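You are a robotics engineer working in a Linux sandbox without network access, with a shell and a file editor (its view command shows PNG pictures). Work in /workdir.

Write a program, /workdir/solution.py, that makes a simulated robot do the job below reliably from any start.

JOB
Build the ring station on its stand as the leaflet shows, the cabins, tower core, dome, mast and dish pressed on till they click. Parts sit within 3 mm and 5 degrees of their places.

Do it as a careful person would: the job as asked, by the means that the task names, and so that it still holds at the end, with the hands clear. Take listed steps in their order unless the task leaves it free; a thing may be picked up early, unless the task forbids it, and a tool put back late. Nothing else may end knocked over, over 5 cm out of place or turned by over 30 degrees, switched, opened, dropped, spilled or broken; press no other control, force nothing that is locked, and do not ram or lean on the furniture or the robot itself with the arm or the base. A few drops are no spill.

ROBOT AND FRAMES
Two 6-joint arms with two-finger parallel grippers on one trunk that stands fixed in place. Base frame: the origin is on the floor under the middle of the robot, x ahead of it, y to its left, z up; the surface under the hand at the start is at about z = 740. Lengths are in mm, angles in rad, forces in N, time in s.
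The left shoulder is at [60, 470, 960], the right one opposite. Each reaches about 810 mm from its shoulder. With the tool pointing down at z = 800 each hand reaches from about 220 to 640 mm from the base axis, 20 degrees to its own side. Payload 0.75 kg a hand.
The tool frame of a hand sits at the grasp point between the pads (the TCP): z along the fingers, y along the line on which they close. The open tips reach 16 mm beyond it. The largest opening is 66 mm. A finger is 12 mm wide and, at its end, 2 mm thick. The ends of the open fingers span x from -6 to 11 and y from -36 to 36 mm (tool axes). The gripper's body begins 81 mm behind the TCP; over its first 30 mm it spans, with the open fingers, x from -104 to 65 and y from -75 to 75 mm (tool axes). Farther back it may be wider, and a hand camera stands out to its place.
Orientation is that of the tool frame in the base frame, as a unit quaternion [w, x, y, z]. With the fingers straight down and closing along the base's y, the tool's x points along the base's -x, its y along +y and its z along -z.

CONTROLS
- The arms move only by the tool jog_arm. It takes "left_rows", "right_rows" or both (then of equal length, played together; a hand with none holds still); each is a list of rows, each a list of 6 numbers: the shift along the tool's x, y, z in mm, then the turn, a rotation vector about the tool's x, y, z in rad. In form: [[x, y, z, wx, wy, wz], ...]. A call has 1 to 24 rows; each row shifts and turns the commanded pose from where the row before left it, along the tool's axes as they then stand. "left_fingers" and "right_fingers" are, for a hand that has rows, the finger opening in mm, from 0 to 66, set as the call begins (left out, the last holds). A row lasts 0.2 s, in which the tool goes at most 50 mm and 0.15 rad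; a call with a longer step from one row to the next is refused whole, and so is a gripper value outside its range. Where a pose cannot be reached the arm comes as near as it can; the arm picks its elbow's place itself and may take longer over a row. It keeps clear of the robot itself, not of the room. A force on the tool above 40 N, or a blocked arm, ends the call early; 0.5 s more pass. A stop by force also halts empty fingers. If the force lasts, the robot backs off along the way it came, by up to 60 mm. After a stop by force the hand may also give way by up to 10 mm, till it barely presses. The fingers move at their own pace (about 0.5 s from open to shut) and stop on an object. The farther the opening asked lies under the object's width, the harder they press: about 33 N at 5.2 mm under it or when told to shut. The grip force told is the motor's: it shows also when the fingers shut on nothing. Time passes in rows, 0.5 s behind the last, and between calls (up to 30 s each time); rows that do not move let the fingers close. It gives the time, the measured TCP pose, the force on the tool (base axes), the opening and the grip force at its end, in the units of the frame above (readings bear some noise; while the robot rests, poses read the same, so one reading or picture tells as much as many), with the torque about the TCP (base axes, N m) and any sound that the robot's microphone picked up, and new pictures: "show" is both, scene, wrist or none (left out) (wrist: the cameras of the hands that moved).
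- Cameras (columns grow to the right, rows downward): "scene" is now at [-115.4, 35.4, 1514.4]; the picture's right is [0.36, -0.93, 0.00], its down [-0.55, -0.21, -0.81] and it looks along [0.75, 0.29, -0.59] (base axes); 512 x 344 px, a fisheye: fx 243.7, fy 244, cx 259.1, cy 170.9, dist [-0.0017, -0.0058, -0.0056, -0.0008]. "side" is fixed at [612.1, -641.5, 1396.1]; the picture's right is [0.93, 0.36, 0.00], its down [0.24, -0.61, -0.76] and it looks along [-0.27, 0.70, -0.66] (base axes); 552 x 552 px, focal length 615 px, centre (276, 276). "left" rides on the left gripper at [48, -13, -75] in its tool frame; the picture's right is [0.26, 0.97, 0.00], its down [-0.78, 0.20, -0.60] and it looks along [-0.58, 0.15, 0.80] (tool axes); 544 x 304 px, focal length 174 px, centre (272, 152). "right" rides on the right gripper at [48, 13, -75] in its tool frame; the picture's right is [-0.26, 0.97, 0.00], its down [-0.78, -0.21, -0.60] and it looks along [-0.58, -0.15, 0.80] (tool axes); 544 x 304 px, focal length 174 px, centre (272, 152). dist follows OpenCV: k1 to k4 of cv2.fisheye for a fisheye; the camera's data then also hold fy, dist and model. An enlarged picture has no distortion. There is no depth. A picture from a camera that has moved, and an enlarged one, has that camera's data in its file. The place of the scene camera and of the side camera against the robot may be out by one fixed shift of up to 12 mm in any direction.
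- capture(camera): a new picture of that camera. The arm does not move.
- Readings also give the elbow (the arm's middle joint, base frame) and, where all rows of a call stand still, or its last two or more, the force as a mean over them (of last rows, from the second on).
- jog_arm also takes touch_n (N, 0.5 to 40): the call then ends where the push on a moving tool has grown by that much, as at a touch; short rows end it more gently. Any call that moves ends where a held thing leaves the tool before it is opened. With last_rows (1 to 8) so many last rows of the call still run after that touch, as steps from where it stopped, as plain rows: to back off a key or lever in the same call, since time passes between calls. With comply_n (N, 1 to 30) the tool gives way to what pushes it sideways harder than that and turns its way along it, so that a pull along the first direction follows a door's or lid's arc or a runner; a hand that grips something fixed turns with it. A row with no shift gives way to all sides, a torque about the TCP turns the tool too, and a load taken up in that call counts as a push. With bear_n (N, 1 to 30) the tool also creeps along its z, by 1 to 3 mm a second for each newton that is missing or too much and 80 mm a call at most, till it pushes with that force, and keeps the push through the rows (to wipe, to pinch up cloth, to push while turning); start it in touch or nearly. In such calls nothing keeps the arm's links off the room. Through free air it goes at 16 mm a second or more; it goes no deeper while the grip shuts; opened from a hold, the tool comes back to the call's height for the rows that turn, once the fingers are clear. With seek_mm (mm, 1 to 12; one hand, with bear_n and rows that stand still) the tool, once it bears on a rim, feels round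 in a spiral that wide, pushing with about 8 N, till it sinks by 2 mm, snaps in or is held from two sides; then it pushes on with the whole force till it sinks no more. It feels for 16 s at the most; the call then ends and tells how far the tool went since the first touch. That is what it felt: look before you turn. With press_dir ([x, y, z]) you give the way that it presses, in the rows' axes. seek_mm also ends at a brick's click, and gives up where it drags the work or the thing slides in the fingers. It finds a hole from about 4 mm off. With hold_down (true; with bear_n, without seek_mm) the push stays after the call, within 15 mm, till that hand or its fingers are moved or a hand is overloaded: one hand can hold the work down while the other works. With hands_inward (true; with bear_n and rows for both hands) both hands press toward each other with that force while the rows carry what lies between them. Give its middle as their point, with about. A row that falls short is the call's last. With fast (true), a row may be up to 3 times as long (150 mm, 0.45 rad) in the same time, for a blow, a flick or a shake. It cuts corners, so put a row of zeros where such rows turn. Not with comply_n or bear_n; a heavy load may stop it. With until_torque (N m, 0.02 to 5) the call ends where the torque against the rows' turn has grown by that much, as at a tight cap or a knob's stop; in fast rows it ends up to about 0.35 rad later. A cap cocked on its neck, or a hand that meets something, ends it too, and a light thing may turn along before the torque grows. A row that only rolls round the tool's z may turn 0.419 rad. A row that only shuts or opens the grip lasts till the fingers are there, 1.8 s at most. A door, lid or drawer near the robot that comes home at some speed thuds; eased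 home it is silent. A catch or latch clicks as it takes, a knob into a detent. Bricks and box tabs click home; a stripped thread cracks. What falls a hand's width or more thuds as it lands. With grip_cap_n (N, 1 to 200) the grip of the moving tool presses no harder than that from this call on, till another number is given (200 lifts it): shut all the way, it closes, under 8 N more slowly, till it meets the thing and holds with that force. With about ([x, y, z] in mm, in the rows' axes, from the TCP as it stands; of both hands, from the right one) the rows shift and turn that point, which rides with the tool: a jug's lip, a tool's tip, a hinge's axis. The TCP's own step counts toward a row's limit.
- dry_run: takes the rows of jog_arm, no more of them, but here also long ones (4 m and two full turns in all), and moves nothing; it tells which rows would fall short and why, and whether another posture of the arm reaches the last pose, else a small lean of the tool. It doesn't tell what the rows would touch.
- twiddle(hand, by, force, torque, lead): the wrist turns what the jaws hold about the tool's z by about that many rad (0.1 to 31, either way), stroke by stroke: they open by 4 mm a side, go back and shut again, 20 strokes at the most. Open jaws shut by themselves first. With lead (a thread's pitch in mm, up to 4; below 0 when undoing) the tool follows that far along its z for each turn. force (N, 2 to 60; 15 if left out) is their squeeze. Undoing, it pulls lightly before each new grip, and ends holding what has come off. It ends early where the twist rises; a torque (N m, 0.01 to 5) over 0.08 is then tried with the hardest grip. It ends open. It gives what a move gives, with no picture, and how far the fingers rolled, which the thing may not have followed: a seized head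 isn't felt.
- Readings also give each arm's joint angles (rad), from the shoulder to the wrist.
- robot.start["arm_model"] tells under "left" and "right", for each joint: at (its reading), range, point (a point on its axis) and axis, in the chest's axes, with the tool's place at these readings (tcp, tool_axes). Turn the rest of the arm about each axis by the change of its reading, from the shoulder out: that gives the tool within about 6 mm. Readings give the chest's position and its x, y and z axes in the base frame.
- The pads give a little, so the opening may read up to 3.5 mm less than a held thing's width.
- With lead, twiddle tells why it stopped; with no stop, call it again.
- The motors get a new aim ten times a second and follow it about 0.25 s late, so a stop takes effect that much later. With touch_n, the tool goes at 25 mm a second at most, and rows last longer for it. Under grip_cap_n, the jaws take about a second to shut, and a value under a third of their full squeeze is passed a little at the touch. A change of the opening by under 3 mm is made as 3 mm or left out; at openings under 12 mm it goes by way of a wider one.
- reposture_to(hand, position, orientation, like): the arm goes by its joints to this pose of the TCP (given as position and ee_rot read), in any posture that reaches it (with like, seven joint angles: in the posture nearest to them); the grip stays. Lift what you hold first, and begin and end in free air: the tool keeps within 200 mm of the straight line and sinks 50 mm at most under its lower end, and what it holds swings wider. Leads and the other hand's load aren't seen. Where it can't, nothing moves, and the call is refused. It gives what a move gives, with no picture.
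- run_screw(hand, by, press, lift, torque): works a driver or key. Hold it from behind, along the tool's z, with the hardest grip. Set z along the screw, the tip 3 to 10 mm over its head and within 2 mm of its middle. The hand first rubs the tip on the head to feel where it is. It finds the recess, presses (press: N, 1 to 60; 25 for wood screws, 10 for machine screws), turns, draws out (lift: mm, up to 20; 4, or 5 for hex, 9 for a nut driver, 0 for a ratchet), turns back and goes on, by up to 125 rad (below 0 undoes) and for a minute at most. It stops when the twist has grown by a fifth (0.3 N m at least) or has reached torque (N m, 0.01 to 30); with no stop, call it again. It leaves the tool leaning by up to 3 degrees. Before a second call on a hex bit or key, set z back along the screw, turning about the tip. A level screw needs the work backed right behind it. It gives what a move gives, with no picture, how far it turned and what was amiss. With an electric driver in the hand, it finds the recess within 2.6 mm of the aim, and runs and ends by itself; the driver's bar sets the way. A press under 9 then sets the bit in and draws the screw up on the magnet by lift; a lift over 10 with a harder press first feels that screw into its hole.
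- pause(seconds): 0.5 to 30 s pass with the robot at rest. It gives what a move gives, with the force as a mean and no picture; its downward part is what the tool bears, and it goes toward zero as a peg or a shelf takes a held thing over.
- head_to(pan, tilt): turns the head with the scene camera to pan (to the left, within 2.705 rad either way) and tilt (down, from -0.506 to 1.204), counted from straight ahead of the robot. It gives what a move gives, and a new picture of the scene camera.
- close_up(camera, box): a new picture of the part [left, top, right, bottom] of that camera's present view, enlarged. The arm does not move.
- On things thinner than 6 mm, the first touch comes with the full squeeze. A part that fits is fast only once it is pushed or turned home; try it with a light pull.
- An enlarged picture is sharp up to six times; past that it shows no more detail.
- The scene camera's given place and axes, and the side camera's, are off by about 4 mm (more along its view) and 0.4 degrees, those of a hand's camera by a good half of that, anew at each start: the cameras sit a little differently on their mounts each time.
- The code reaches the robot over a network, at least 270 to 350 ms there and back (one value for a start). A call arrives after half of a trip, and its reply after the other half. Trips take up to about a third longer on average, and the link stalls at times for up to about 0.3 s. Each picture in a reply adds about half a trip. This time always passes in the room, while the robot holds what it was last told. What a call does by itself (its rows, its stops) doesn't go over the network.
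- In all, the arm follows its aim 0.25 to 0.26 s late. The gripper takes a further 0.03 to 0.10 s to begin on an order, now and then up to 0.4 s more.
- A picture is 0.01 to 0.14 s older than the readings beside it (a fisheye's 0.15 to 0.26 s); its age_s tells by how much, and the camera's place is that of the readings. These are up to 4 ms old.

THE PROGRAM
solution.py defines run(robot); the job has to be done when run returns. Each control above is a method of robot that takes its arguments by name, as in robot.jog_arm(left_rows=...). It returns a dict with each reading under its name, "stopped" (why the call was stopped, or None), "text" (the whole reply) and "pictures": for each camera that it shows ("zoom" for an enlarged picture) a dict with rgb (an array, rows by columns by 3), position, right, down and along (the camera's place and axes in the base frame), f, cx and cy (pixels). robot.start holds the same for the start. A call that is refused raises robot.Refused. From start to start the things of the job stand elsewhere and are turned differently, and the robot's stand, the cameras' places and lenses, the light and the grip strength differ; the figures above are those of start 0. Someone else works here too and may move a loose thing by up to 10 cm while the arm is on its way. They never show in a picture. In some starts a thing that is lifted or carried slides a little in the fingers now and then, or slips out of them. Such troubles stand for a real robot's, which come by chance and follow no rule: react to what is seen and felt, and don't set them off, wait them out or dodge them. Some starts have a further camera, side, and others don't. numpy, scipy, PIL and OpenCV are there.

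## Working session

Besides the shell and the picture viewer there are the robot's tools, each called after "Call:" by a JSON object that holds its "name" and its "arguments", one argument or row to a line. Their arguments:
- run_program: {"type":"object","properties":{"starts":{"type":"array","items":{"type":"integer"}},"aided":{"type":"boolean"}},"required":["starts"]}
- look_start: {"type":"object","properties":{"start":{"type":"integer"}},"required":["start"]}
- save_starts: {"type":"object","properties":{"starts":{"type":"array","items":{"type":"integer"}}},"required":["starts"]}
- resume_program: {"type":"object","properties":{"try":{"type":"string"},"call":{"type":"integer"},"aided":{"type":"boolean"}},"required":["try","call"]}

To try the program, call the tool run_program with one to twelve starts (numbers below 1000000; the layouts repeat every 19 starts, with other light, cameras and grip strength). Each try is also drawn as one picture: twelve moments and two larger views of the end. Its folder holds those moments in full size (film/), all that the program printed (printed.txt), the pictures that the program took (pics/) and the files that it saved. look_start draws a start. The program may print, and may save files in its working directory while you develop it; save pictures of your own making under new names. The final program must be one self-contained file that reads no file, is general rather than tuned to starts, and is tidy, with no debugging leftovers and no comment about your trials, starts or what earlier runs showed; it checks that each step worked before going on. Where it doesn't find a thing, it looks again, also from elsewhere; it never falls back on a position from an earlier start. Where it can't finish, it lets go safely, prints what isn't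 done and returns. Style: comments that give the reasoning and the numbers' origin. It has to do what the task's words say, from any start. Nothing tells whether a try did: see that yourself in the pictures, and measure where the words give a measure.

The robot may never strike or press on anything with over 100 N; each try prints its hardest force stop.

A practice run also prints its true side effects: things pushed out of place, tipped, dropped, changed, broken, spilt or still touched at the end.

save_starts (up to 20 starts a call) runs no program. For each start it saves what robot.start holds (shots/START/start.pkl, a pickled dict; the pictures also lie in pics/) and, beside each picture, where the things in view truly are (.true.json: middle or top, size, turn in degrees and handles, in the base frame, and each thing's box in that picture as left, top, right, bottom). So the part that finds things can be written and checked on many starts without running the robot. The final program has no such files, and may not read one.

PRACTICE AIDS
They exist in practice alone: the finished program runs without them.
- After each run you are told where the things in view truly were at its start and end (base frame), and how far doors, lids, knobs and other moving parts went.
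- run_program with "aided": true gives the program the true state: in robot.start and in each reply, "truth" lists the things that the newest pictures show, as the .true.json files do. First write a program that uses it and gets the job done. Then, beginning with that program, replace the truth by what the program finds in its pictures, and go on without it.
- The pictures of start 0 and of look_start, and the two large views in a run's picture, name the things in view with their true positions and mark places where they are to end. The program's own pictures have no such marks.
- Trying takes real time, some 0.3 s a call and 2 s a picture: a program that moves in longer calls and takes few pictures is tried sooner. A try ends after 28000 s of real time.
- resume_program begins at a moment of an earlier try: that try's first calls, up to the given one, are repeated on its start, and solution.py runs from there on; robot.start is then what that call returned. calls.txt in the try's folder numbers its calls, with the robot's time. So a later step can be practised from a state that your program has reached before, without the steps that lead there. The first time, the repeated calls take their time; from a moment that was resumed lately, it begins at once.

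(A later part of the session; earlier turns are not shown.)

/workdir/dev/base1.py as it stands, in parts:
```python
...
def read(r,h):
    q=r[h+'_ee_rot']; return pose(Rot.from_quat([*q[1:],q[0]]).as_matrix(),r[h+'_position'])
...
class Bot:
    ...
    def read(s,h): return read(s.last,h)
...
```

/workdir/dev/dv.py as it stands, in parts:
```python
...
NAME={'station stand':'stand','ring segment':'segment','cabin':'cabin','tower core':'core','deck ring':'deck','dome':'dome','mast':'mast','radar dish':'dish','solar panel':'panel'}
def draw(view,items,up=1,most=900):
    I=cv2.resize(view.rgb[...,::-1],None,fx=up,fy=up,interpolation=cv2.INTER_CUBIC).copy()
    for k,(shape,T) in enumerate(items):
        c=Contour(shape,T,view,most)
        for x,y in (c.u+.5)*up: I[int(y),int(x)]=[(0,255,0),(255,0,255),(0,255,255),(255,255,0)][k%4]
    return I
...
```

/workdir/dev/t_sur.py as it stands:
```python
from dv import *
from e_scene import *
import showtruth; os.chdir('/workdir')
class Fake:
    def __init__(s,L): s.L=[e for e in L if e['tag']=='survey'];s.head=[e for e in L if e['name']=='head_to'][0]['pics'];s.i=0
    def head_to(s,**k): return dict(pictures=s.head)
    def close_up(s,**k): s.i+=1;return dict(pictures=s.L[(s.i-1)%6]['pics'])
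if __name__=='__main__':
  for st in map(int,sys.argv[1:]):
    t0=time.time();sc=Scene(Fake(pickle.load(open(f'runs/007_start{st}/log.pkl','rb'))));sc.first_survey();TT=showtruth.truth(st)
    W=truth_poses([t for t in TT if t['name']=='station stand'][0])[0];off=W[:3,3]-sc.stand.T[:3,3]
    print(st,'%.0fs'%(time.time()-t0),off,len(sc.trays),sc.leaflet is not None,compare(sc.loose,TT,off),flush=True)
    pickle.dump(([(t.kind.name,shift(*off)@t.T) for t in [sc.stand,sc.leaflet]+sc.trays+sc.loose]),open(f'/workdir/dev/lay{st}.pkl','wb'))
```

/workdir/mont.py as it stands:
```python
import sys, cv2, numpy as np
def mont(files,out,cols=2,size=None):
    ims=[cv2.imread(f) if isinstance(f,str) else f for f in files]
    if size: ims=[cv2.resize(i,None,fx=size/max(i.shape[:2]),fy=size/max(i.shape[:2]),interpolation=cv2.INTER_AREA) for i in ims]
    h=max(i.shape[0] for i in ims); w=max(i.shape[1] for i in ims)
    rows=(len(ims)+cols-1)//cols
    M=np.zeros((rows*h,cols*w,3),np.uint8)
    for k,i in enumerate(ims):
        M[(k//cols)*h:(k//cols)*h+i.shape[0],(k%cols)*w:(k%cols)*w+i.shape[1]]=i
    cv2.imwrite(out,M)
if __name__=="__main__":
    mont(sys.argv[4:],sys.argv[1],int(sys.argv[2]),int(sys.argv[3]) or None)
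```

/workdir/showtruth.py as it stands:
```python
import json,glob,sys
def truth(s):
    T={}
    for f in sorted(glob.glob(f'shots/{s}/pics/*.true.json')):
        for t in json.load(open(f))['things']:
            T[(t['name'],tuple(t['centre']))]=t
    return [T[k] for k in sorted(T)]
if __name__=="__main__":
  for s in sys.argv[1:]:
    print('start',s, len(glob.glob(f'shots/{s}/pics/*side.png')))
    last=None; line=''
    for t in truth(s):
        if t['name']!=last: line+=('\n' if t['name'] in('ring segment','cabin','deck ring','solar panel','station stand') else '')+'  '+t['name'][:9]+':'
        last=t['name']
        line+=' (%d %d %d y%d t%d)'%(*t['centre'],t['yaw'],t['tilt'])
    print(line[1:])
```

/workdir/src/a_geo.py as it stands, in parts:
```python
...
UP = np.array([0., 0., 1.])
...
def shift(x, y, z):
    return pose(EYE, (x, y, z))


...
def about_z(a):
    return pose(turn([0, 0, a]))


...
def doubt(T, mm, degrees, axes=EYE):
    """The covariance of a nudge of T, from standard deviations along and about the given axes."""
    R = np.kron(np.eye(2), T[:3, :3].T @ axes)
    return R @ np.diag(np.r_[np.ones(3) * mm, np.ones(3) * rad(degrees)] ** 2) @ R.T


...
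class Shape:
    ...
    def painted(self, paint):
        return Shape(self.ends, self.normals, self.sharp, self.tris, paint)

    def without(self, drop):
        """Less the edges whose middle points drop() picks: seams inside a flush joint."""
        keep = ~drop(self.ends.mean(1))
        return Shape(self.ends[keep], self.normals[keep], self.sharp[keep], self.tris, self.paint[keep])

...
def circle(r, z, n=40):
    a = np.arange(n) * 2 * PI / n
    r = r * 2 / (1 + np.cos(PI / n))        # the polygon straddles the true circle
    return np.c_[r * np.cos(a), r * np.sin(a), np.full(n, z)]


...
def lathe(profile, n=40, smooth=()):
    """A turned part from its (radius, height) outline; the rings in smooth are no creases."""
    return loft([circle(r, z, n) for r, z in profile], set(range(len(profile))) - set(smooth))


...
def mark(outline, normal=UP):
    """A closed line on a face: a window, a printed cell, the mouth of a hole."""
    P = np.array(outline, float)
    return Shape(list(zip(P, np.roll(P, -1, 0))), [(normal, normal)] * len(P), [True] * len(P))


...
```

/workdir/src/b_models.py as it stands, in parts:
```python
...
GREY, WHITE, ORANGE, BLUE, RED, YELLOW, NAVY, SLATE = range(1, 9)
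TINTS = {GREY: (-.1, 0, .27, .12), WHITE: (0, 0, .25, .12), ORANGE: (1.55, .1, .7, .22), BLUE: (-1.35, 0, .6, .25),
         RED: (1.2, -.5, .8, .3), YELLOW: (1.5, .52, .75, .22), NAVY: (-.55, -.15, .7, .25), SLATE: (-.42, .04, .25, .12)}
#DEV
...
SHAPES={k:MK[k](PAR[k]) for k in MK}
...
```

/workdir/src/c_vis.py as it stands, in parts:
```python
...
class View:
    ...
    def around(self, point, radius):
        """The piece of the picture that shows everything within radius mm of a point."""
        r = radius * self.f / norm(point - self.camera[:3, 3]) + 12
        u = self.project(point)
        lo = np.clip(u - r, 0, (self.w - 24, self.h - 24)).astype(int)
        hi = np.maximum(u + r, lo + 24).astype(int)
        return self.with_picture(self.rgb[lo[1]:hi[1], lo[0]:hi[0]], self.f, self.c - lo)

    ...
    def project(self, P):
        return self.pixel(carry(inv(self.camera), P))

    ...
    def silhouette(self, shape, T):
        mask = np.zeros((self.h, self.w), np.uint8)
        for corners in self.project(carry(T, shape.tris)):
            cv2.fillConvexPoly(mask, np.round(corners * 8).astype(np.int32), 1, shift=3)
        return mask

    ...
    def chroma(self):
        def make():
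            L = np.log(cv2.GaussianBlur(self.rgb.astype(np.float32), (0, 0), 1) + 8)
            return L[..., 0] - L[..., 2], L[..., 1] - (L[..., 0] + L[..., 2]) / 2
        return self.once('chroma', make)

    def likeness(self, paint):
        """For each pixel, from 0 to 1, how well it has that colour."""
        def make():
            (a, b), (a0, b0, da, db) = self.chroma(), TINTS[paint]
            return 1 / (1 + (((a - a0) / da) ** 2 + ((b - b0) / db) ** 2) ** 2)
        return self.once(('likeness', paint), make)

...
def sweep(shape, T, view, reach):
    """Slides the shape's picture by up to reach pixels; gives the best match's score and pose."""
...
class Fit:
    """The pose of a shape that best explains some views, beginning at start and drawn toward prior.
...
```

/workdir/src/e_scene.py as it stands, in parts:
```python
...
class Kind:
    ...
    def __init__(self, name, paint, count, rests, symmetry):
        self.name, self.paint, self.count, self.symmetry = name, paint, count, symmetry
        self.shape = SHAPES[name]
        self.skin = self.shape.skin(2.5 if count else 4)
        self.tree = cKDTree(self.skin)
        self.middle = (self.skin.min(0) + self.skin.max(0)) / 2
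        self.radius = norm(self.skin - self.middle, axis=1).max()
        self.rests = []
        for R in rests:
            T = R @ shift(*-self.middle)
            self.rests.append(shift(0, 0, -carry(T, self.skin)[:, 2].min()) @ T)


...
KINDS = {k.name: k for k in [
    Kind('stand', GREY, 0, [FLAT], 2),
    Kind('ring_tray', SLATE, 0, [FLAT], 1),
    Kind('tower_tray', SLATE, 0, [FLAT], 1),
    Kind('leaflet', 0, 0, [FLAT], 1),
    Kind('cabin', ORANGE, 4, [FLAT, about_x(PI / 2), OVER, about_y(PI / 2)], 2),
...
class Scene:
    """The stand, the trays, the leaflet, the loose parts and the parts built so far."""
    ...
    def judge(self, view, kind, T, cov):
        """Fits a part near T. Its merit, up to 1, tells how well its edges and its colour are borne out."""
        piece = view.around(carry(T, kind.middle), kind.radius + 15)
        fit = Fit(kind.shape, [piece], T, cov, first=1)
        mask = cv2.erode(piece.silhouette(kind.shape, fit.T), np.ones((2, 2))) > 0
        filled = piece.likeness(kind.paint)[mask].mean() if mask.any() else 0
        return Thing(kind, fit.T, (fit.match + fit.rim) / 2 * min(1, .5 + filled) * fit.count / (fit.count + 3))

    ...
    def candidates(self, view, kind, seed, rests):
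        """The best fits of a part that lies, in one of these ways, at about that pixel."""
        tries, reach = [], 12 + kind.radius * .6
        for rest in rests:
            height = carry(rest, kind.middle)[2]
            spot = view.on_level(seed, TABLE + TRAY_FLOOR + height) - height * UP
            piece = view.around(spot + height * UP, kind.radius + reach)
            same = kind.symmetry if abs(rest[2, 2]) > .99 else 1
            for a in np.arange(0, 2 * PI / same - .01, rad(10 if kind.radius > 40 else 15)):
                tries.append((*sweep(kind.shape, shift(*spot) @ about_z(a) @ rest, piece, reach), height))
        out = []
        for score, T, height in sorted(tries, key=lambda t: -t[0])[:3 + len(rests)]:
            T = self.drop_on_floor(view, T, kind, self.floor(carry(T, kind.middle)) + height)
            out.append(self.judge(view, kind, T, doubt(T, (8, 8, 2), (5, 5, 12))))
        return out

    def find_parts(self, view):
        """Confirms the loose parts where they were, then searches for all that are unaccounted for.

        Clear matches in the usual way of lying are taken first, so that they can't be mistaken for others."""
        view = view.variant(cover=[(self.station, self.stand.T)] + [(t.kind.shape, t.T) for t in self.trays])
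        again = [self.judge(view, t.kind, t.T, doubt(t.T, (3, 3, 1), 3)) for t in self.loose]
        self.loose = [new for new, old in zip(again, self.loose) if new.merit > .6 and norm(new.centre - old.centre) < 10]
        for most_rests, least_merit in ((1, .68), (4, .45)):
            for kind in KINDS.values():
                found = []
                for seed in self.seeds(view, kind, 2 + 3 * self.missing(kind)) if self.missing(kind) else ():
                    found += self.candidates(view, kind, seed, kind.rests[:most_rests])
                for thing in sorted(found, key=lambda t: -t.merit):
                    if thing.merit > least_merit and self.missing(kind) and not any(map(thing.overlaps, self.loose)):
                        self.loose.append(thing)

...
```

View /tmp/a.png

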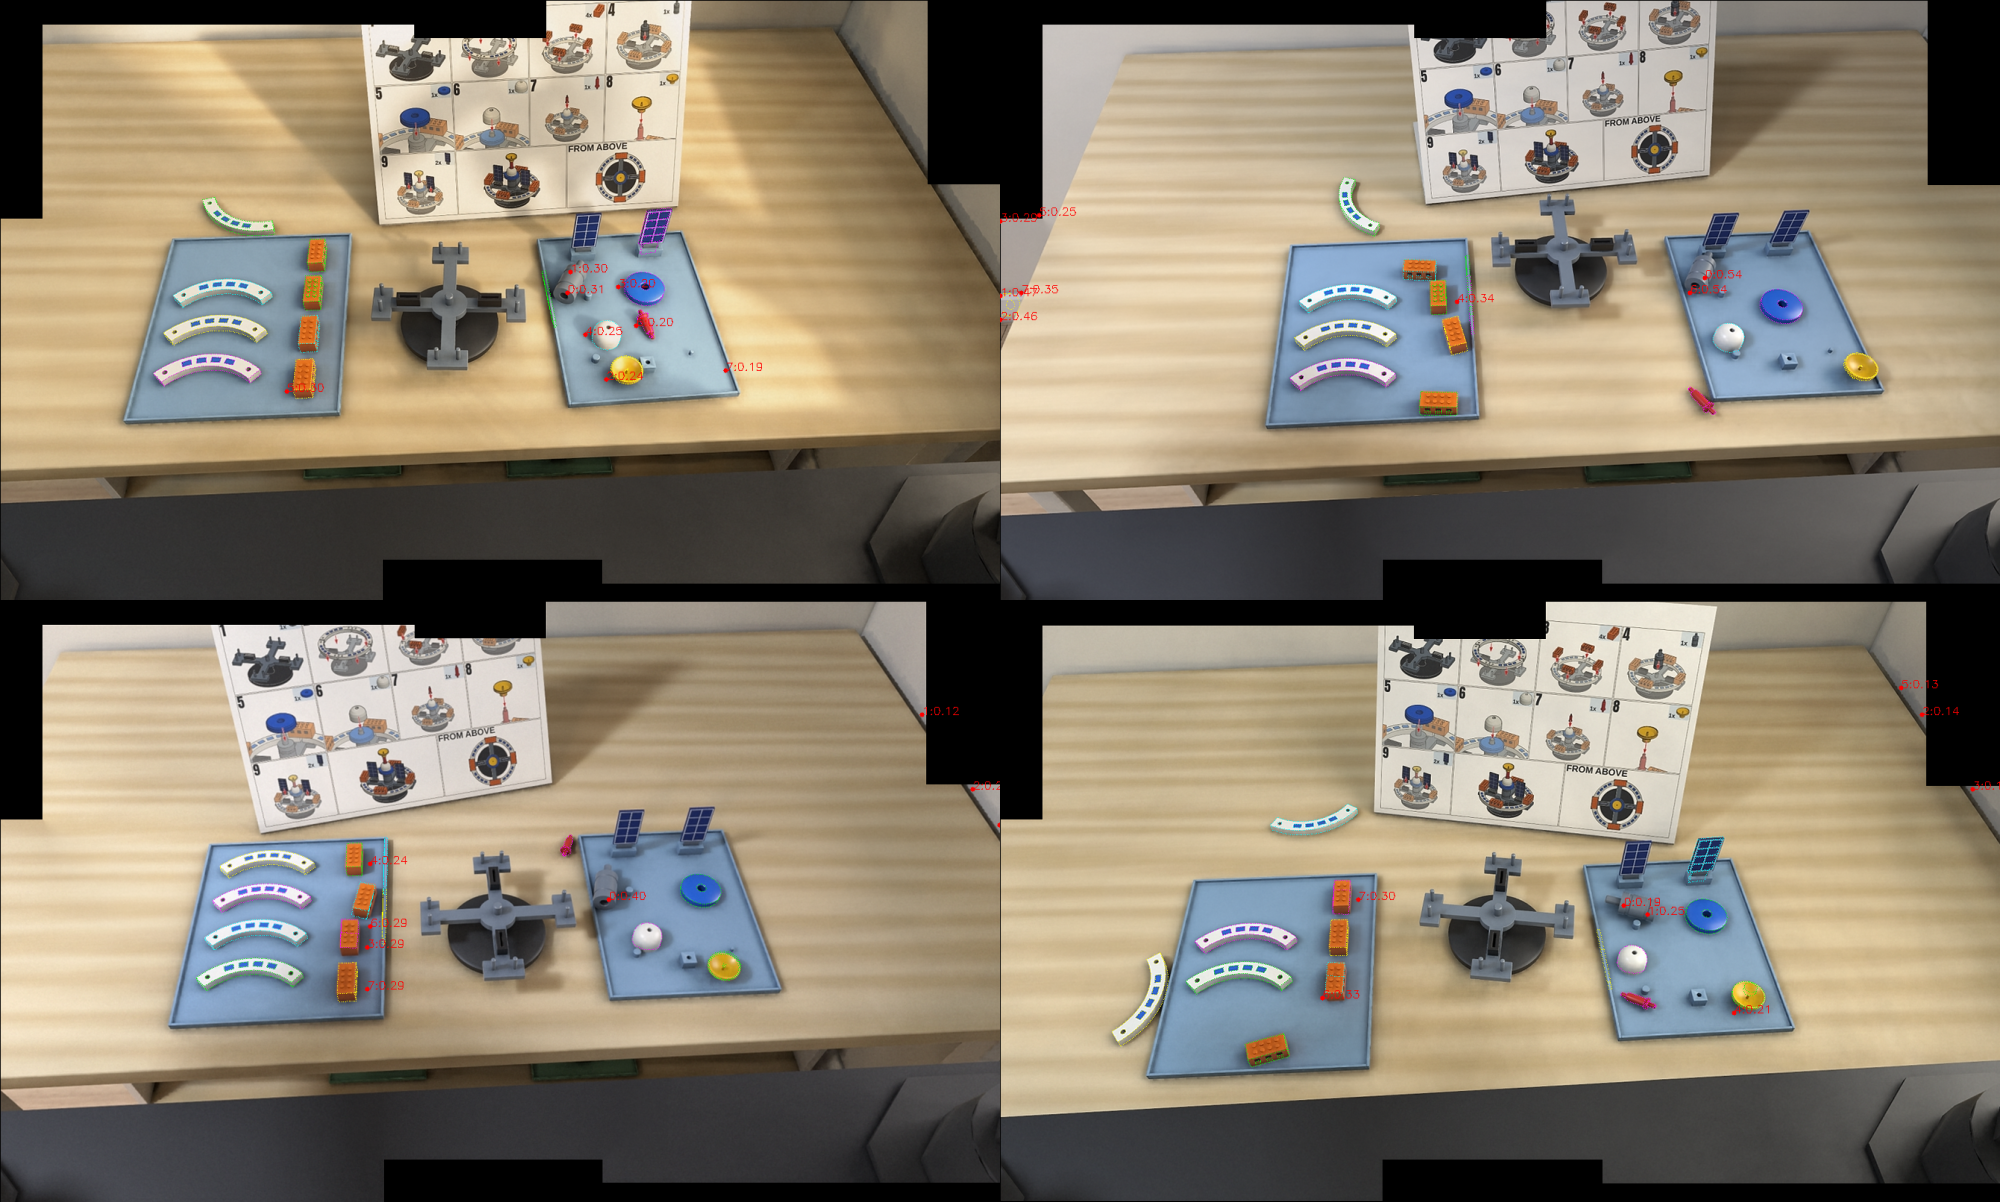

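```bash
cd /workdir/dev; cat > t_dbg2.py <<'E'
from dv import *
from e_scene import *
import showtruth
ims=[]
name=sys.argv[1];k=KINDS[name]
for st in range(10):
    v,TT=pickle.load(open(f'/tmp/mos{st}.pkl','rb'))
    t=[t for t in TT if NAME[t['name']]==name][0];c=np.array(t['centre'],float)
    sc=Scene(None);sc.floor=lambda P:745.
    C=sc.candidates(v,k,v.project(c),k.rests[:1]);b=max(C,key=lambda t:t.merit)
    p=v.around(c,45);f=Fit(k.shape,[p],b.T,doubt(b.T,1,1),first=2);m=p.silhouette(k.shape,b.T)>0
    a,bb=p.chroma()
    print(st,'%.2f'%b.merit,'match %.2f rim %.2f n %d fill %.2f'%(f.match,f.rim,f.count,p.likeness(k.paint)[m].mean()),b.centre-c,np.percentile(a[m],[15,50,85]),np.percentile(bb[m],[15,50,85]),'bg',np.median(a[~m]).round(2))
    ims.append(cv2.resize(draw(p,[(k.shape,b.T)],4),(380,380)))
mont.mont(ims,'/tmp/a.png',5)
E
python3 t_dbg2.py cabin; python3 t_dbg2.py panel;python3 t_dbg2.py dish; python3 t_dbg2.py core
```

```text
0 0.63 match 0.65 rim 0.65 n 199 fill 0.66 [-0.21  0.11  1.16] [0.81 1.6  1.91] [-0.05  0.16  0.25] bg -0.15
1 0.62 match 0.60 rim 0.62 n 200 fill 0.72 [0.88 1.86 0.48] [0.75 1.51 1.74] [-0.09  0.08  0.15] bg -0.23
2 0.63 match 0.63 rim 0.61 n 199 fill 0.56 [ 1.3   0.74 -0.08] [0.58 1.17 1.68] [-0.1   0.08  0.25] bg -0.25
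3 0.61 match 0.62 rim 0.61 n 205 fill 0.58 [-0.87 -0.66  1.36] [0.72 1.69 1.97] [-0.11  0.14  0.24] bg -0.23
4 0.63 match 0.68 rim 0.59 n 207 fill 0.72 [-1.15 -0.09  1.72] [0.73 1.58 1.71] [-0.05  0.19  0.23] bg -0.4
5 0.64 match 0.63 rim 0.62 n 196 fill 0.70 [-2.08  0.07  2.49] [0.73 1.46 1.77] [-0.05  0.1   0.21] bg -0.27
6 0.57 match 0.54 rim 0.58 n 197 fill 0.71 [-1.8   0.26  1.87] [0.69 1.44 1.61] [-0.1   0.06  0.11] bg -0.3
7 0.61 match 0.63 rim 0.59 n 190 fill 0.57 [0.04 0.55 1.7 ] [0.83 1.63 2.02] [-0.07  0.17  0.28] bg -0.19
8 0.62 match 0.62 rim 0.62 n 219 fill 0.69 [-0.94 -0.02  1.33] [0.67 1.45 1.74] [-0.08  0.09  0.17] bg -0.32
9 0.62 match 0.60 rim 0.63 n 221 fill 0.70 [-4.16 -1.31  1.09] [0.7  1.42 1.68] [-0.08  0.08  0.16] bg -0.3
0 0.60 match 0.68 rim 0.52 n 266 fill 0.84 [ 1.15  0.58 -1.92] [-0.91 -0.4  -0.1 ] [-0.19 -0.12  0.01] bg 0.12
1 0.62 match 0.63 rim 0.60 n 268 fill 0.91 [-1.95 -1.15 -2.05] [-0.87 -0.44 -0.24] [-0.21 -0.13 -0.01] bg 0.32
2 0.53 match 0.52 rim 0.50 n 259 fill 0.90 [ 0.37 -1.77 -2.6 ] [-0.89 -0.45 -0.24] [-0.21 -0.13 -0.01] bg 0.31
3 0.54 match 0.53 rim 0.55 n 260 fill 0.90 [ 1.68 -0.46 -2.46] [-0.84 -0.4  -0.2 ] [-0.21 -0.14 -0.03] bg -0.03
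4 0.64 match 0.65 rim 0.62 n 274 fill 0.86 [ 2.76 -2.02 -1.91] [-1.05 -0.52 -0.31] [-0.17 -0.1   0.01] bg 0.22
5 0.66 match 0.69 rim 0.63 n 268 fill 0.92 [ 2.62 -1.75 -1.99] [-0.92 -0.52 -0.33] [-0.2  -0.13 -0.02] bg 0.27
6 0.53 match 0.53 rim 0.50 n 267 fill 0.92 [ 1.3   0.14 -2.17] [-0.91 -0.47 -0.28] [-0.21 -0.14 -0.03] bg 0.27
7 0.57 match 0.58 rim 0.60 n 265 fill 0.88 [-1.44 -1.35 -1.83] [-0.85 -0.39 -0.17] [-0.21 -0.13 -0.  ] bg 0.42
8 0.68 match 0.69 rim 0.71 n 266 fill 0.91 [ 3.05 -1.15 -1.99] [-0.92 -0.52 -0.29] [-0.2  -0.12 -0.01] bg 0.25
9 0.63 match 0.72 rim 0.60 n 267 fill 0.90 [ 5.15 -0.52 -2.63] [-0.92 -0.49 -0.26] [-0.19 -0.12 -0.01] bg 0.08
0 0.68 match 0.76 rim 0.72 n 127 fill 0.47 [-1.31 -0.35  0.27] [0.49 1.18 1.96] [0.19 0.41 0.69] bg -0.17
1 0.59 match 0.56 rim 0.65 n 132 fill 0.54 [-3.03 -0.63  0.25] [0.63 1.37 1.92] [0.19 0.46 0.69] bg 0.32
2 0.64 match 0.71 rim 0.71 n 122 fill 0.43 [-2.53  0.22 -0.11] [0.28 0.83 1.61] [0.13 0.33 0.6 ] bg -0.18
3 0.58 match 0.67 rim 0.49 n 124 fill 0.43 [ 1.58 -1.99 -1.33] [0.68 1.37 2.11] [0.16 0.43 0.75] bg -0.25
4 0.62 match 0.60 rim 0.53 n 134 fill 0.53 [-0.31 -1.02 -0.09] [0.61 1.27 1.81] [0.22 0.5  0.73] bg -0.4
5 0.70 match 0.71 rim 0.68 n 132 fill 0.57 [ 2.62 -2.91 -1.84] [0.64 1.23 1.76] [0.17 0.4  0.63] bg 0.2
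6 0.51 match 0.53 rim 0.44 n 130 fill 0.52 [-1.03 -0.14  1.35] [0.5  1.28 1.82] [0.13 0.42 0.66] bg -0.35
7 0.58 match 0.73 rim 0.53 n 125 fill 0.41 [-4.39  2.65  3.8 ] [0.57 1.18 2.11] [0.19 0.37 0.75] bg 0.29
8 0.67 match 0.66 rim 0.65 n 118 fill 0.49 [-0.64 -0.79  1.36] [0.57 1.38 1.94] [0.17 0.49 0.73] bg -0.4
9 0.55 match 0.68 rim 0.59 n 132 fill 0.54 [ 3.04 -2.15 -0.5 ] [0.68 1.29 1.82] [0.21 0.44 0.66] bg -0.29
0 0.39 match 0.34 rim 0.50 n 205 fill 0.98 [-7.55  1.84  8.75] [-0.13 -0.03  0.01] [0.01 0.01 0.02] bg -0.19
1 0.63 match 0.49 rim 0.72 n 221 fill 0.95 [-2.48  0.33  0.14] [-0.2  -0.13  0.02] [-0.02 -0.01 -0.  ] bg -0.21
2 0.34 match 0.29 rim 0.38 n 201 fill 0.95 [-13.63  10.02  -7.67] [-0.25 -0.13 -0.09] [-0.01 -0.01  0.  ] bg -0.28
3 0.51 match 0.46 rim 0.62 n 214 fill 0.99 [ 0.74 -0.69 -0.69] [-0.17 -0.09 -0.02] [-0.02 -0.02 -0.01] bg -0.25
4 0.43 match 0.33 rim 0.53 n 202 fill 0.58 [-0.99 -0.45  0.87] [-0.44 -0.33 -0.28] [0.01 0.01 0.02] bg -0.45
5 0.52 match 0.49 rim 0.43 n 196 fill 0.89 [-15.87   8.25   0.51] [-0.29 -0.22 -0.11] [-0.02 -0.02 -0.  ] bg -0.34
6 0.59 match 0.55 rim 0.60 n 198 fill 0.95 [-0.78  0.14  0.48] [-0.25 -0.19 -0.16] [-0.02 -0.02 -0.02] bg -0.36
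7 0.29 match 0.24 rim 0.28 n 190 fill 0.85 [14.17 -5.44 10.02] [-0.34 -0.17 -0.03] [-0.03 -0.    0.01] bg -0.19
8 0.62 match 0.49 rim 0.74 n 225 fill 0.88 [-0.74 -0.74  0.54] [-0.32 -0.23 -0.19] [-0.01 -0.    0.  ] bg -0.39
9 0.38 match 0.39 rim 0.43 n 200 fill 0.95 [-1.21  0.9   2.95] [-0.27 -0.17 -0.14] [0.   0.   0.01] bg -0.32
```

View /tmp/a.png

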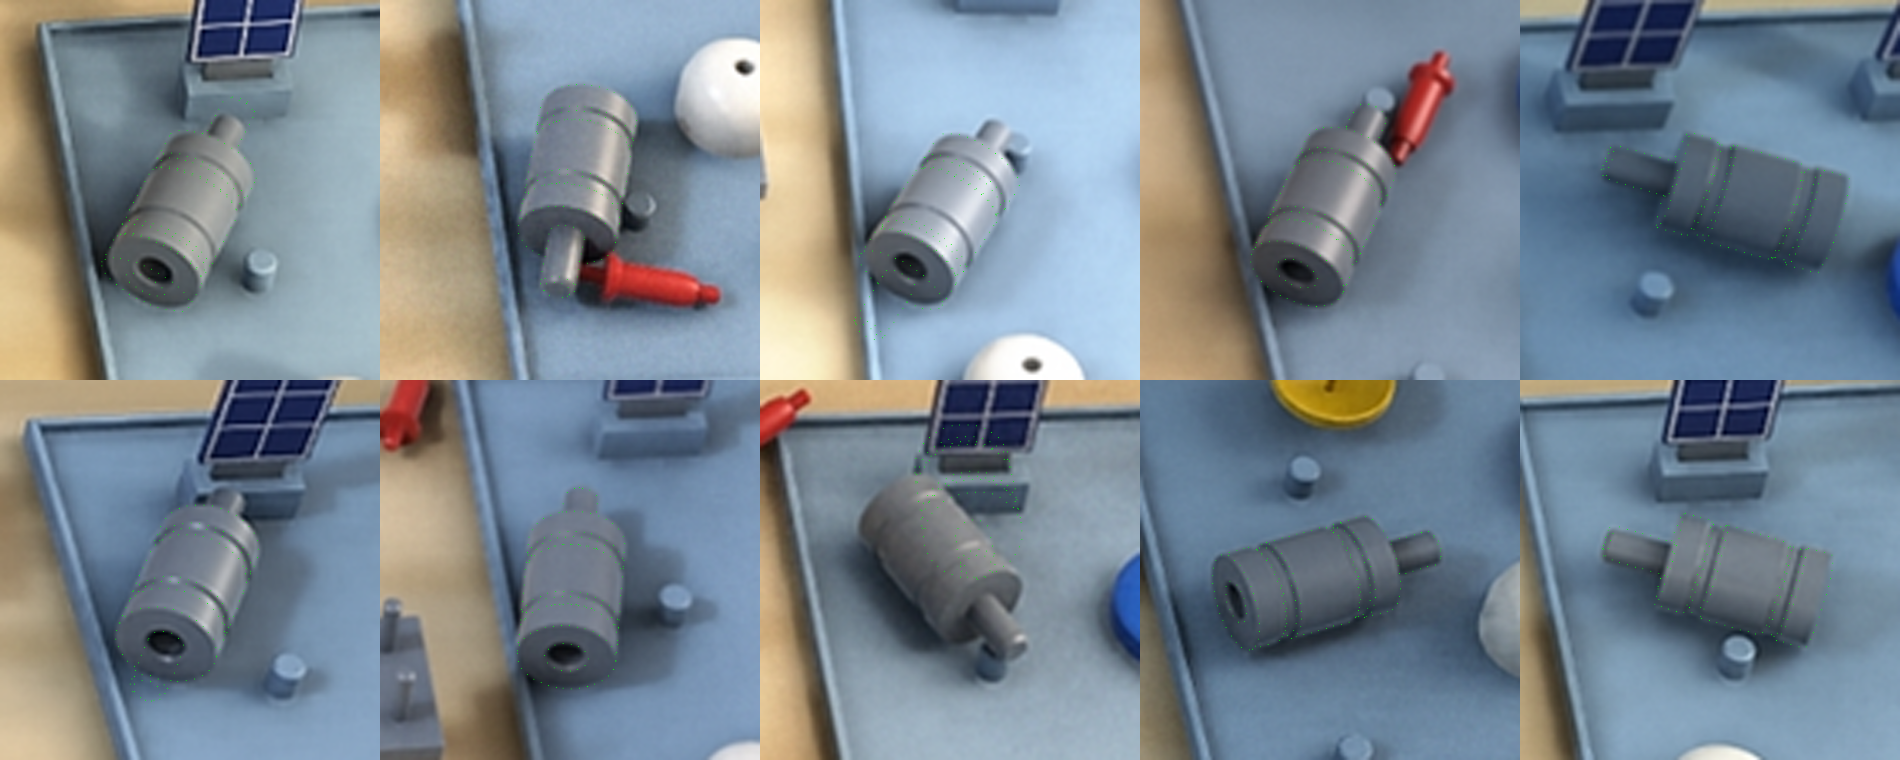

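```bash
cd /workdir/src; python3 - <<'E'
s=open('b_models.py').read()
s=s.replace("NAVY: (-.55, -.15, .7, .25)","NAVY: (-.6, -.17, .6, .14)")
s=s.replace("""#END
""","""#END
# The head camera resolves about a millimetre, so studs and grooves only blur its matches.
SKETCHES = dict(SHAPES,
                cabin=SHAPES['cabin'].without(lambda m: (m[:, 2] > 17) & (np.abs(m[:, :2]) < (18, 8)).all(1)),
                core=(lathe([(14, 0), (14, 44), (4.9, 44), (4.9, 63)], 32) + mark(circle(6.2, 0), -UP)).painted(GREY),
                mast=lathe([(2.4, 0), (2.4, 9), (7, 9), (4.8, 13), (4.8, 34), (2.4, 35), (2.4, 42)], 16, range(7)).painted(RED))
""")
open('b_models.py','w').write(s)
s=open('e_scene.py').read()
s=s.replace("self.shape = SHAPES[name]","self.shape, self.sketch = SHAPES[name], SKETCHES[name]")
s=s.replace("fit = Fit(kind.shape, [piece], T, cov, first=1)","fit = Fit(kind.sketch, [piece], T, cov, first=1)")
s=s.replace("piece.silhouette(kind.shape, fit.T)","piece.silhouette(kind.sketch, fit.T)")
s=s.replace("tries.append((*sweep(kind.shape, shift(*spot) @ about_z(a) @ rest, piece, reach), height))","tries.append((*sweep(kind.sketch, shift(*spot) @ about_z(a) @ rest, piece, reach), height))")
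s=s.replace("[:3 + len(rests)]","[:4 * len(rests) + 8 * (kind.count == 1)]")
s=s.replace("min(1, .5 + filled)","min(1, .25 + 1.5 * filled)").replace("((1, .68), (4, .45))","((1, .5), (4, .4))")
open('e_scene.py','w').write(s)
E
cd ../dev; (python3 t_sur.py 0 1 2 3 4 > /tmp/s1.txt 2>&1 & python3 t_sur.py 5 6 7 8 9 > /tmp/s2.txt 2>&1; wait); cat /tmp/s1.txt /tmp/s2.txt
```

```text
0 8s [-17.15  -1.56   0.  ] 2 True cab 0.85 d1 z-1 t2|cab 0.82 d1 z-0 t1|cab 0.80 d1 z1 t1|cab 0.81 d2 z0 t1|dec 0.87 d1 z-1 t1|dom 0.80 d2 z1 t1|mas 0.74 d3 z1 t-6|dis 0.70 d2 z0 t4|seg 0.95 d1 z-1 t2|seg 0.94 d2 z-1 t2|seg 0.92 d2 z-1 t2|seg 0.79 d3 z1 t1|pan 0.61 d1 z-3 t1|pan 0.67 d0 z-2 t-0|cor 0.77 d2 z-0 t-0
1 8s [-1.79  4.1   0.  ] 2 True cab 0.82 d2 z-0 t2|cab 0.83 d1 z1 t0|cab 0.82 d0 z0 t9|cab 0.81 d1 z2 t2|dec 0.91 d3 z0 t0|dom 0.92 d2 z-1 t4|mas 0.66 d2 z-5 t8|dis 0.59 d3 z-0 t8|seg 0.84 d2 z0 t0|seg 0.87 d1 z-1 t2|seg 0.90 d2 z-0 t1|seg 0.71 d1 z-1 t1|pan 0.66 d2 z-2 t2|pan 0.61 d1 z-2 t-0|cor 0.79 d2 z-1 t1
2 8s [-9.61 -3.76  0.  ] 2 True cab 0.84 d1 z0 t8|cab 0.91 d2 z-0 t6|cab 0.83 d1 z1 t2|cab 0.86 d2 z0 t5|dec 0.92 d2 z-0 t1|dom 0.87 d2 z0 t6|mas 0.76 d4 z2 t-8|dis 0.64 d2 z-0 t2|seg 0.89 d2 z-1 t4|seg 0.91 d1 z-0 t3|seg 0.93 d1 z-0 t3|seg 0.82 d4 z2 t1|pan 0.57 d1 z-2 t-1|pan 0.59 d2 z-2 t-1|cor 0.67 d2 z-0 t0
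3 8s [0.13 2.14 0.  ] 2 True cab 0.80 d1 z0 t3|cab 0.82 d1 z1 t1|cab 0.85 d1 z0 t3|cab 0.83 d1 z1 t3|dec 0.90 d1 z-0 t1|dom 0.77 d2 z0 t3|mas 0.60 d2 z1 t-2|dis 0.58 d3 z-2 t4|seg 0.78 d1 z1 t1|seg 0.94 d2 z-1 t1|seg 0.92 d2 z-0 t1|seg 0.70 d3 z-1 t0|pan 0.54 d0 z-2 t1|pan 0.61 d0 z-2 t1|cor 0.68 d1 z-0 t-0
4 8s [-17.03   9.61   0.  ] 2 True cab 0.91 d1 z2 t1|cab 0.77 d1 z-4 t3|cab 0.89 d0 z1 t1|cab 0.90 d0 z1 t1|dec 0.87 d2 z-0 t1|dom 0.85 d2 z1 t19 BAD|mas 0.72 d3 z3 t-13|dis 0.61 d2 z-0 t7|seg 0.92 d1 z-1 t1|seg 0.91 d1 z-1 t2|seg 0.92 d1 z-1 t2|seg 0.71 d1 z-1 t2|pan 0.67 d2 z-2 t-1|pan 0.55 d1 z-1 t1|cor 0.69 d919 z-4 t-1 BAD
5 8s [-4.66  6.61  0.  ] 2 True cab 0.84 d3 z3 t11|cab 0.88 d2 z1 t7|cab 0.90 d1 z1 t1|cab 0.85 d3 z3 t9|dec 0.92 d2 z0 t1|dom 0.85 d2 z1 t3|mas 0.74 d2 z-2 t5|dis 0.70 d4 z-2 t2|seg 0.94 d2 z-1 t1|seg 0.92 d2 z-0 t1|seg 0.91 d2 z-0 t1|seg 0.81 d2 z-1 t0|pan 0.75 d4 z-2 t-0|pan 0.67 d3 z-3 t-0|cor 0.66 d2 z-0 t-0
6 8s [-10.79  -2.48   0.  ] 2 True cab 0.67 d3 z4 t3|cab 0.86 d2 z2 t5|cab 0.78 d3 z-1 t12|cab 0.84 d2 z2 t5|dec 0.90 d0 z0 t0|dom 0.85 d4 z-2 t20 BAD|mas 0.65 d0 z-0 t1|dis 0.53 d1 z2 t10|seg 0.93 d3 z0 t1|seg 0.89 d3 z0 t1|seg 0.93 d3 z-0 t1|seg 0.92 d3 z0 t2|pan 0.60 d2 z-2 t-1|pan 0.60 d90 z-2 t-1 BAD|cor 0.71 d1 z0 t1
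7 8s [-6.34  9.71  0.  ] 2 True cab 0.84 d1 z2 t3|cab 0.81 d0 z1 t3|cab 0.87 d2 z-0 t5|cab 0.87 d2 z-0 t6|dec 0.91 d3 z0 t0|dom 0.71 d2 z-0 t21 BAD|mas 0.69 d1 z-0 t12|dis 0.61 d2 z-1 t1|seg 0.94 d1 z-1 t1|seg 0.94 d1 z-1 t1|seg 0.90 d3 z0 t2|seg 0.78 d4 z1 t0|pan 0.64 d2 z-2 t-1|pan 0.60 d1 z-2 t-0|cor 0.62 d1 z-3 t1
8 8s [-8.85 -5.74  0.  ] 2 True cab 0.80 d2 z3 t6|cab 0.82 d1 z2 t0|cab 0.83 d2 z3 t3|cab 0.80 d2 z3 t4|dec 0.91 d1 z0 t0|dom 0.92 d1 z2 t1|mas 0.68 d2 z-2 t3|dis 0.72 d1 z1 t4|seg 0.96 d2 z-1 t1|seg 0.94 d2 z-1 t1|seg 0.86 d1 z-1 t1|seg 0.78 d1 z-1 t2|pan 0.71 d3 z-2 t-1|pan 0.67 d3 z-3 t-0|cor 0.79 d1 z-1 t0
9 8s [-7.06 -1.6   0.  ] 2 True cab 0.85 d5 z1 t3|cab 0.84 d3 z1 t3|cab 0.81 d3 z1 t4|cab 0.85 d4 z1 t5|dec 0.94 d3 z-0 t0|dom 0.93 d5 z-2 t19 BAD|mas 0.81 d3 z-3 t7|dis 0.61 d3 z-0 t5|seg 0.85 d5 z0 t1|seg 0.94 d6 z-1 t1|seg 0.93 d6 z-1 t1|seg 0.83 d4 z-2 t1|pan 0.73 d4 z-2 t0|pan 0.68 d4 z-3 t-1|cor 0.55 d2 z-1 t-0
```

```bash
cd /workdir/dev; cat calib_fit.py; python3 calib_fit.py 2>&1 | tail -30
```

```text
import sys,pickle
from geo import *
import base1
from scipy.optimize import least_squares
np.set_printoptions(precision=2,suppress=True,linewidth=200)
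obs=pickle.load(open('/tmp/cobs.pkl','rb'))
def feats(h,q):
    a=q[1]+base1.OFF;b=q[1]+q[2];T=base1.fk(h,q);J=base1.jac(h,q)
    # gravity load of the hand (centre 90 mm from the wrist), forearm and upper arm
    c=T[:3,3]-110*T[:3,2];Jc=J[:3]+np.cross(J[3:].T,c-T[:3,3]).T
    tau=-Jc[2]*.9
    tau[1]+=(306*np.sin(a)+150*np.sin(b))*1.+150*np.sin(a)*.8;tau[2]+=150*np.sin(b)*1.
    return tau*9.81/1000
for st in(0,3,8):
  for h in('right','left'):
    O=[o for o in obs if o['st']==st and o['h']==h and o['q']>.55]
    if st==8: O=[o for o in O if o['W'][0,3]>420]
    Q=[base1.joints(o['state'],h) for o in O];F=[feats(h,q) for q in Q]
    for mode in range(4):
        def res(x):
            r=[]
            for o,q,f in zip(O,Q,F):
                H=base1.fk(h,q+x[:6]+(x[6:12]*f if mode>0 else 0)*np.array([0,.1,.1,1,1,0]))
                if mode>1: H=nudge(H,x[12:18]*[100,100,100,1,1,1])
                Wd=pose(Rz(x[18]),o['W'][:3,3]+x[19:22]*[100,100,100*(mode>2)])@pose(o['W'][:3,:3])
                r.append(apart(H,Wd@inv(o['T'])@inv(o['X']))*[1,1,1,150,150,150])
            return np.r_[np.ravel(r),x[:18]*3,x[18:]*60]
        s=least_squares(res,np.zeros(22),loss='soft_l1');r=s.fun[:6*len(O)].reshape(-1,6)
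        print(st,h,len(O),mode,'rms',np.sqrt((r**2).mean(0))*[1,1,1,57/150,57/150,57/150],*(['off',np.degrees(s.x[:6]),'sag',np.degrees(s.x[7:11]),'X',s.x[12:15]*100,s.x[19:]*100] if mode in(0,3) else []))
0 right 18 0 rms [1.2  0.54 0.74 0.5  0.45 0.07] off [ 1.9   0.98 -0.98 -4.62 -0.07  2.33] sag [-0. -0.  0.  0.] X [-0. -0. -0.] [-0.1  -0.35  0.  ]
0 right 18 1 rms [1.11 0.47 0.69 0.49 0.49 0.1 ]
0 right 18 2 rms [0.67 0.51 0.59 0.22 0.44 0.09]
0 right 18 3 rms [0.66 0.48 0.6  0.22 0.41 0.08] off [ 1.89  0.3  -2.72 -4.57 -0.37  1.1 ] sag [0.22 5.58 0.95 0.64] X [-0.91 -0.12  4.03] [-0.27 -0.63 -2.14]
0 left 18 0 rms [0.77 0.34 0.36 0.14 0.23 0.09] off [ 0.06  0.21 -0.09  0.13 -0.62 -2.47] sag [-0.  0.  0.  0.] X [ 0. -0.  0.] [ 1.07 -1.26  0.  ]
0 left 18 1 rms [0.66 0.34 0.33 0.15 0.25 0.1 ]
0 left 18 2 rms [0.36 0.31 0.32 0.13 0.18 0.09]
0 left 18 3 rms [0.36 0.31 0.32 0.13 0.18 0.09] off [ 0.04 -0.54  0.35  0.14 -0.68 -1.18] sag [0.26 0.11 0.3  0.09] X [-0.51 -0.01  2.48] [ 0.5  -0.54 -0.1 ]
3 right 18 0 rms [1.04 0.48 0.46 0.24 0.43 0.06] off [-0.36  0.1   0.04 -0.01  1.21  2.66] sag [ 0. -0.  0. -0.] X [ 0.  0. -0.] [-1.26 -1.49  0.  ]
3 right 18 1 rms [0.96 0.47 0.4  0.25 0.46 0.06]
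3 right 18 2 rms [0.5  0.46 0.37 0.23 0.25 0.1 ]
3 right 18 3 rms [0.49 0.47 0.37 0.23 0.23 0.09] off [-0.37 -0.46  0.2  -0.    1.11  1.3 ] sag [0.37 0.17 0.67 0.63] X [-0.74 -0.11  2.8 ] [-1.39 -1.78 -1.83]
3 left 18 0 rms [0.69 0.49 0.32 0.19 0.2  0.06] off [-1.    0.36 -0.18  0.61  2.53  1.46] sag [-0. -0.  0.  0.] X [-0. -0.  0.] [-1.18  2.54  0.  ]
3 left 18 1 rms [0.65 0.43 0.3  0.19 0.19 0.07]
3 left 18 2 rms [0.36 0.32 0.26 0.17 0.17 0.07]
3 left 18 3 rms [0.36 0.32 0.26 0.17 0.17 0.07] off [-0.98  0.12  0.89  0.59  2.57  0.73] sag [ 0.13 -2.69 -0.16  0.43] X [-0.53 -0.18  1.4 ] [-1.16  2.56 -0.21]
8 right 13 0 rms [1.59 0.52 0.74 0.28 0.6  0.13] off [-0.77  0.47 -0.51  0.35  2.58 -2.03] sag [-0. -0. -0. -0.] X [-0.  0.  0.] [-3.15 -4.24  0.  ]
8 right 13 1 rms [1.43 0.45 0.69 0.29 0.66 0.15]
8 right 13 2 rms [0.92 0.47 0.64 0.29 0.38 0.17]
8 right 13 3 rms [0.92 0.47 0.64 0.29 0.37 0.15] off [-0.66  0.39  0.03  0.3   2.6  -0.9 ] sag [ 0.31 -2.35  0.06  0.83] X [-1.21  0.09  1.7 ] [-2.58 -2.71 -1.52]
8 left 17 0 rms [1.61 1.12 1.14 0.56 0.68 0.45] off [ 2.36  0.63 -0.75 -4.01 -2.68  1.5 ] sag [-0.  0.  0. -0.] X [-0.  0. -0.] [ 1.32 -3.14  0.  ]
8 left 17 1 rms [1.67 1.17 1.07 0.57 0.64 0.45]
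8 left 17 2 rms [1.55 1.17 1.08 0.56 0.6  0.45]
8 left 17 3 rms [1.54 1.16 1.08 0.56 0.6  0.45] off [ 2.36 -0.75  1.09 -4.02 -2.84  0.7 ] sag [ 1.05 -3.48  0.99  0.66] X [ 0.26 -0.07  2.46] [ 1.32 -2.81 -1.08]
```

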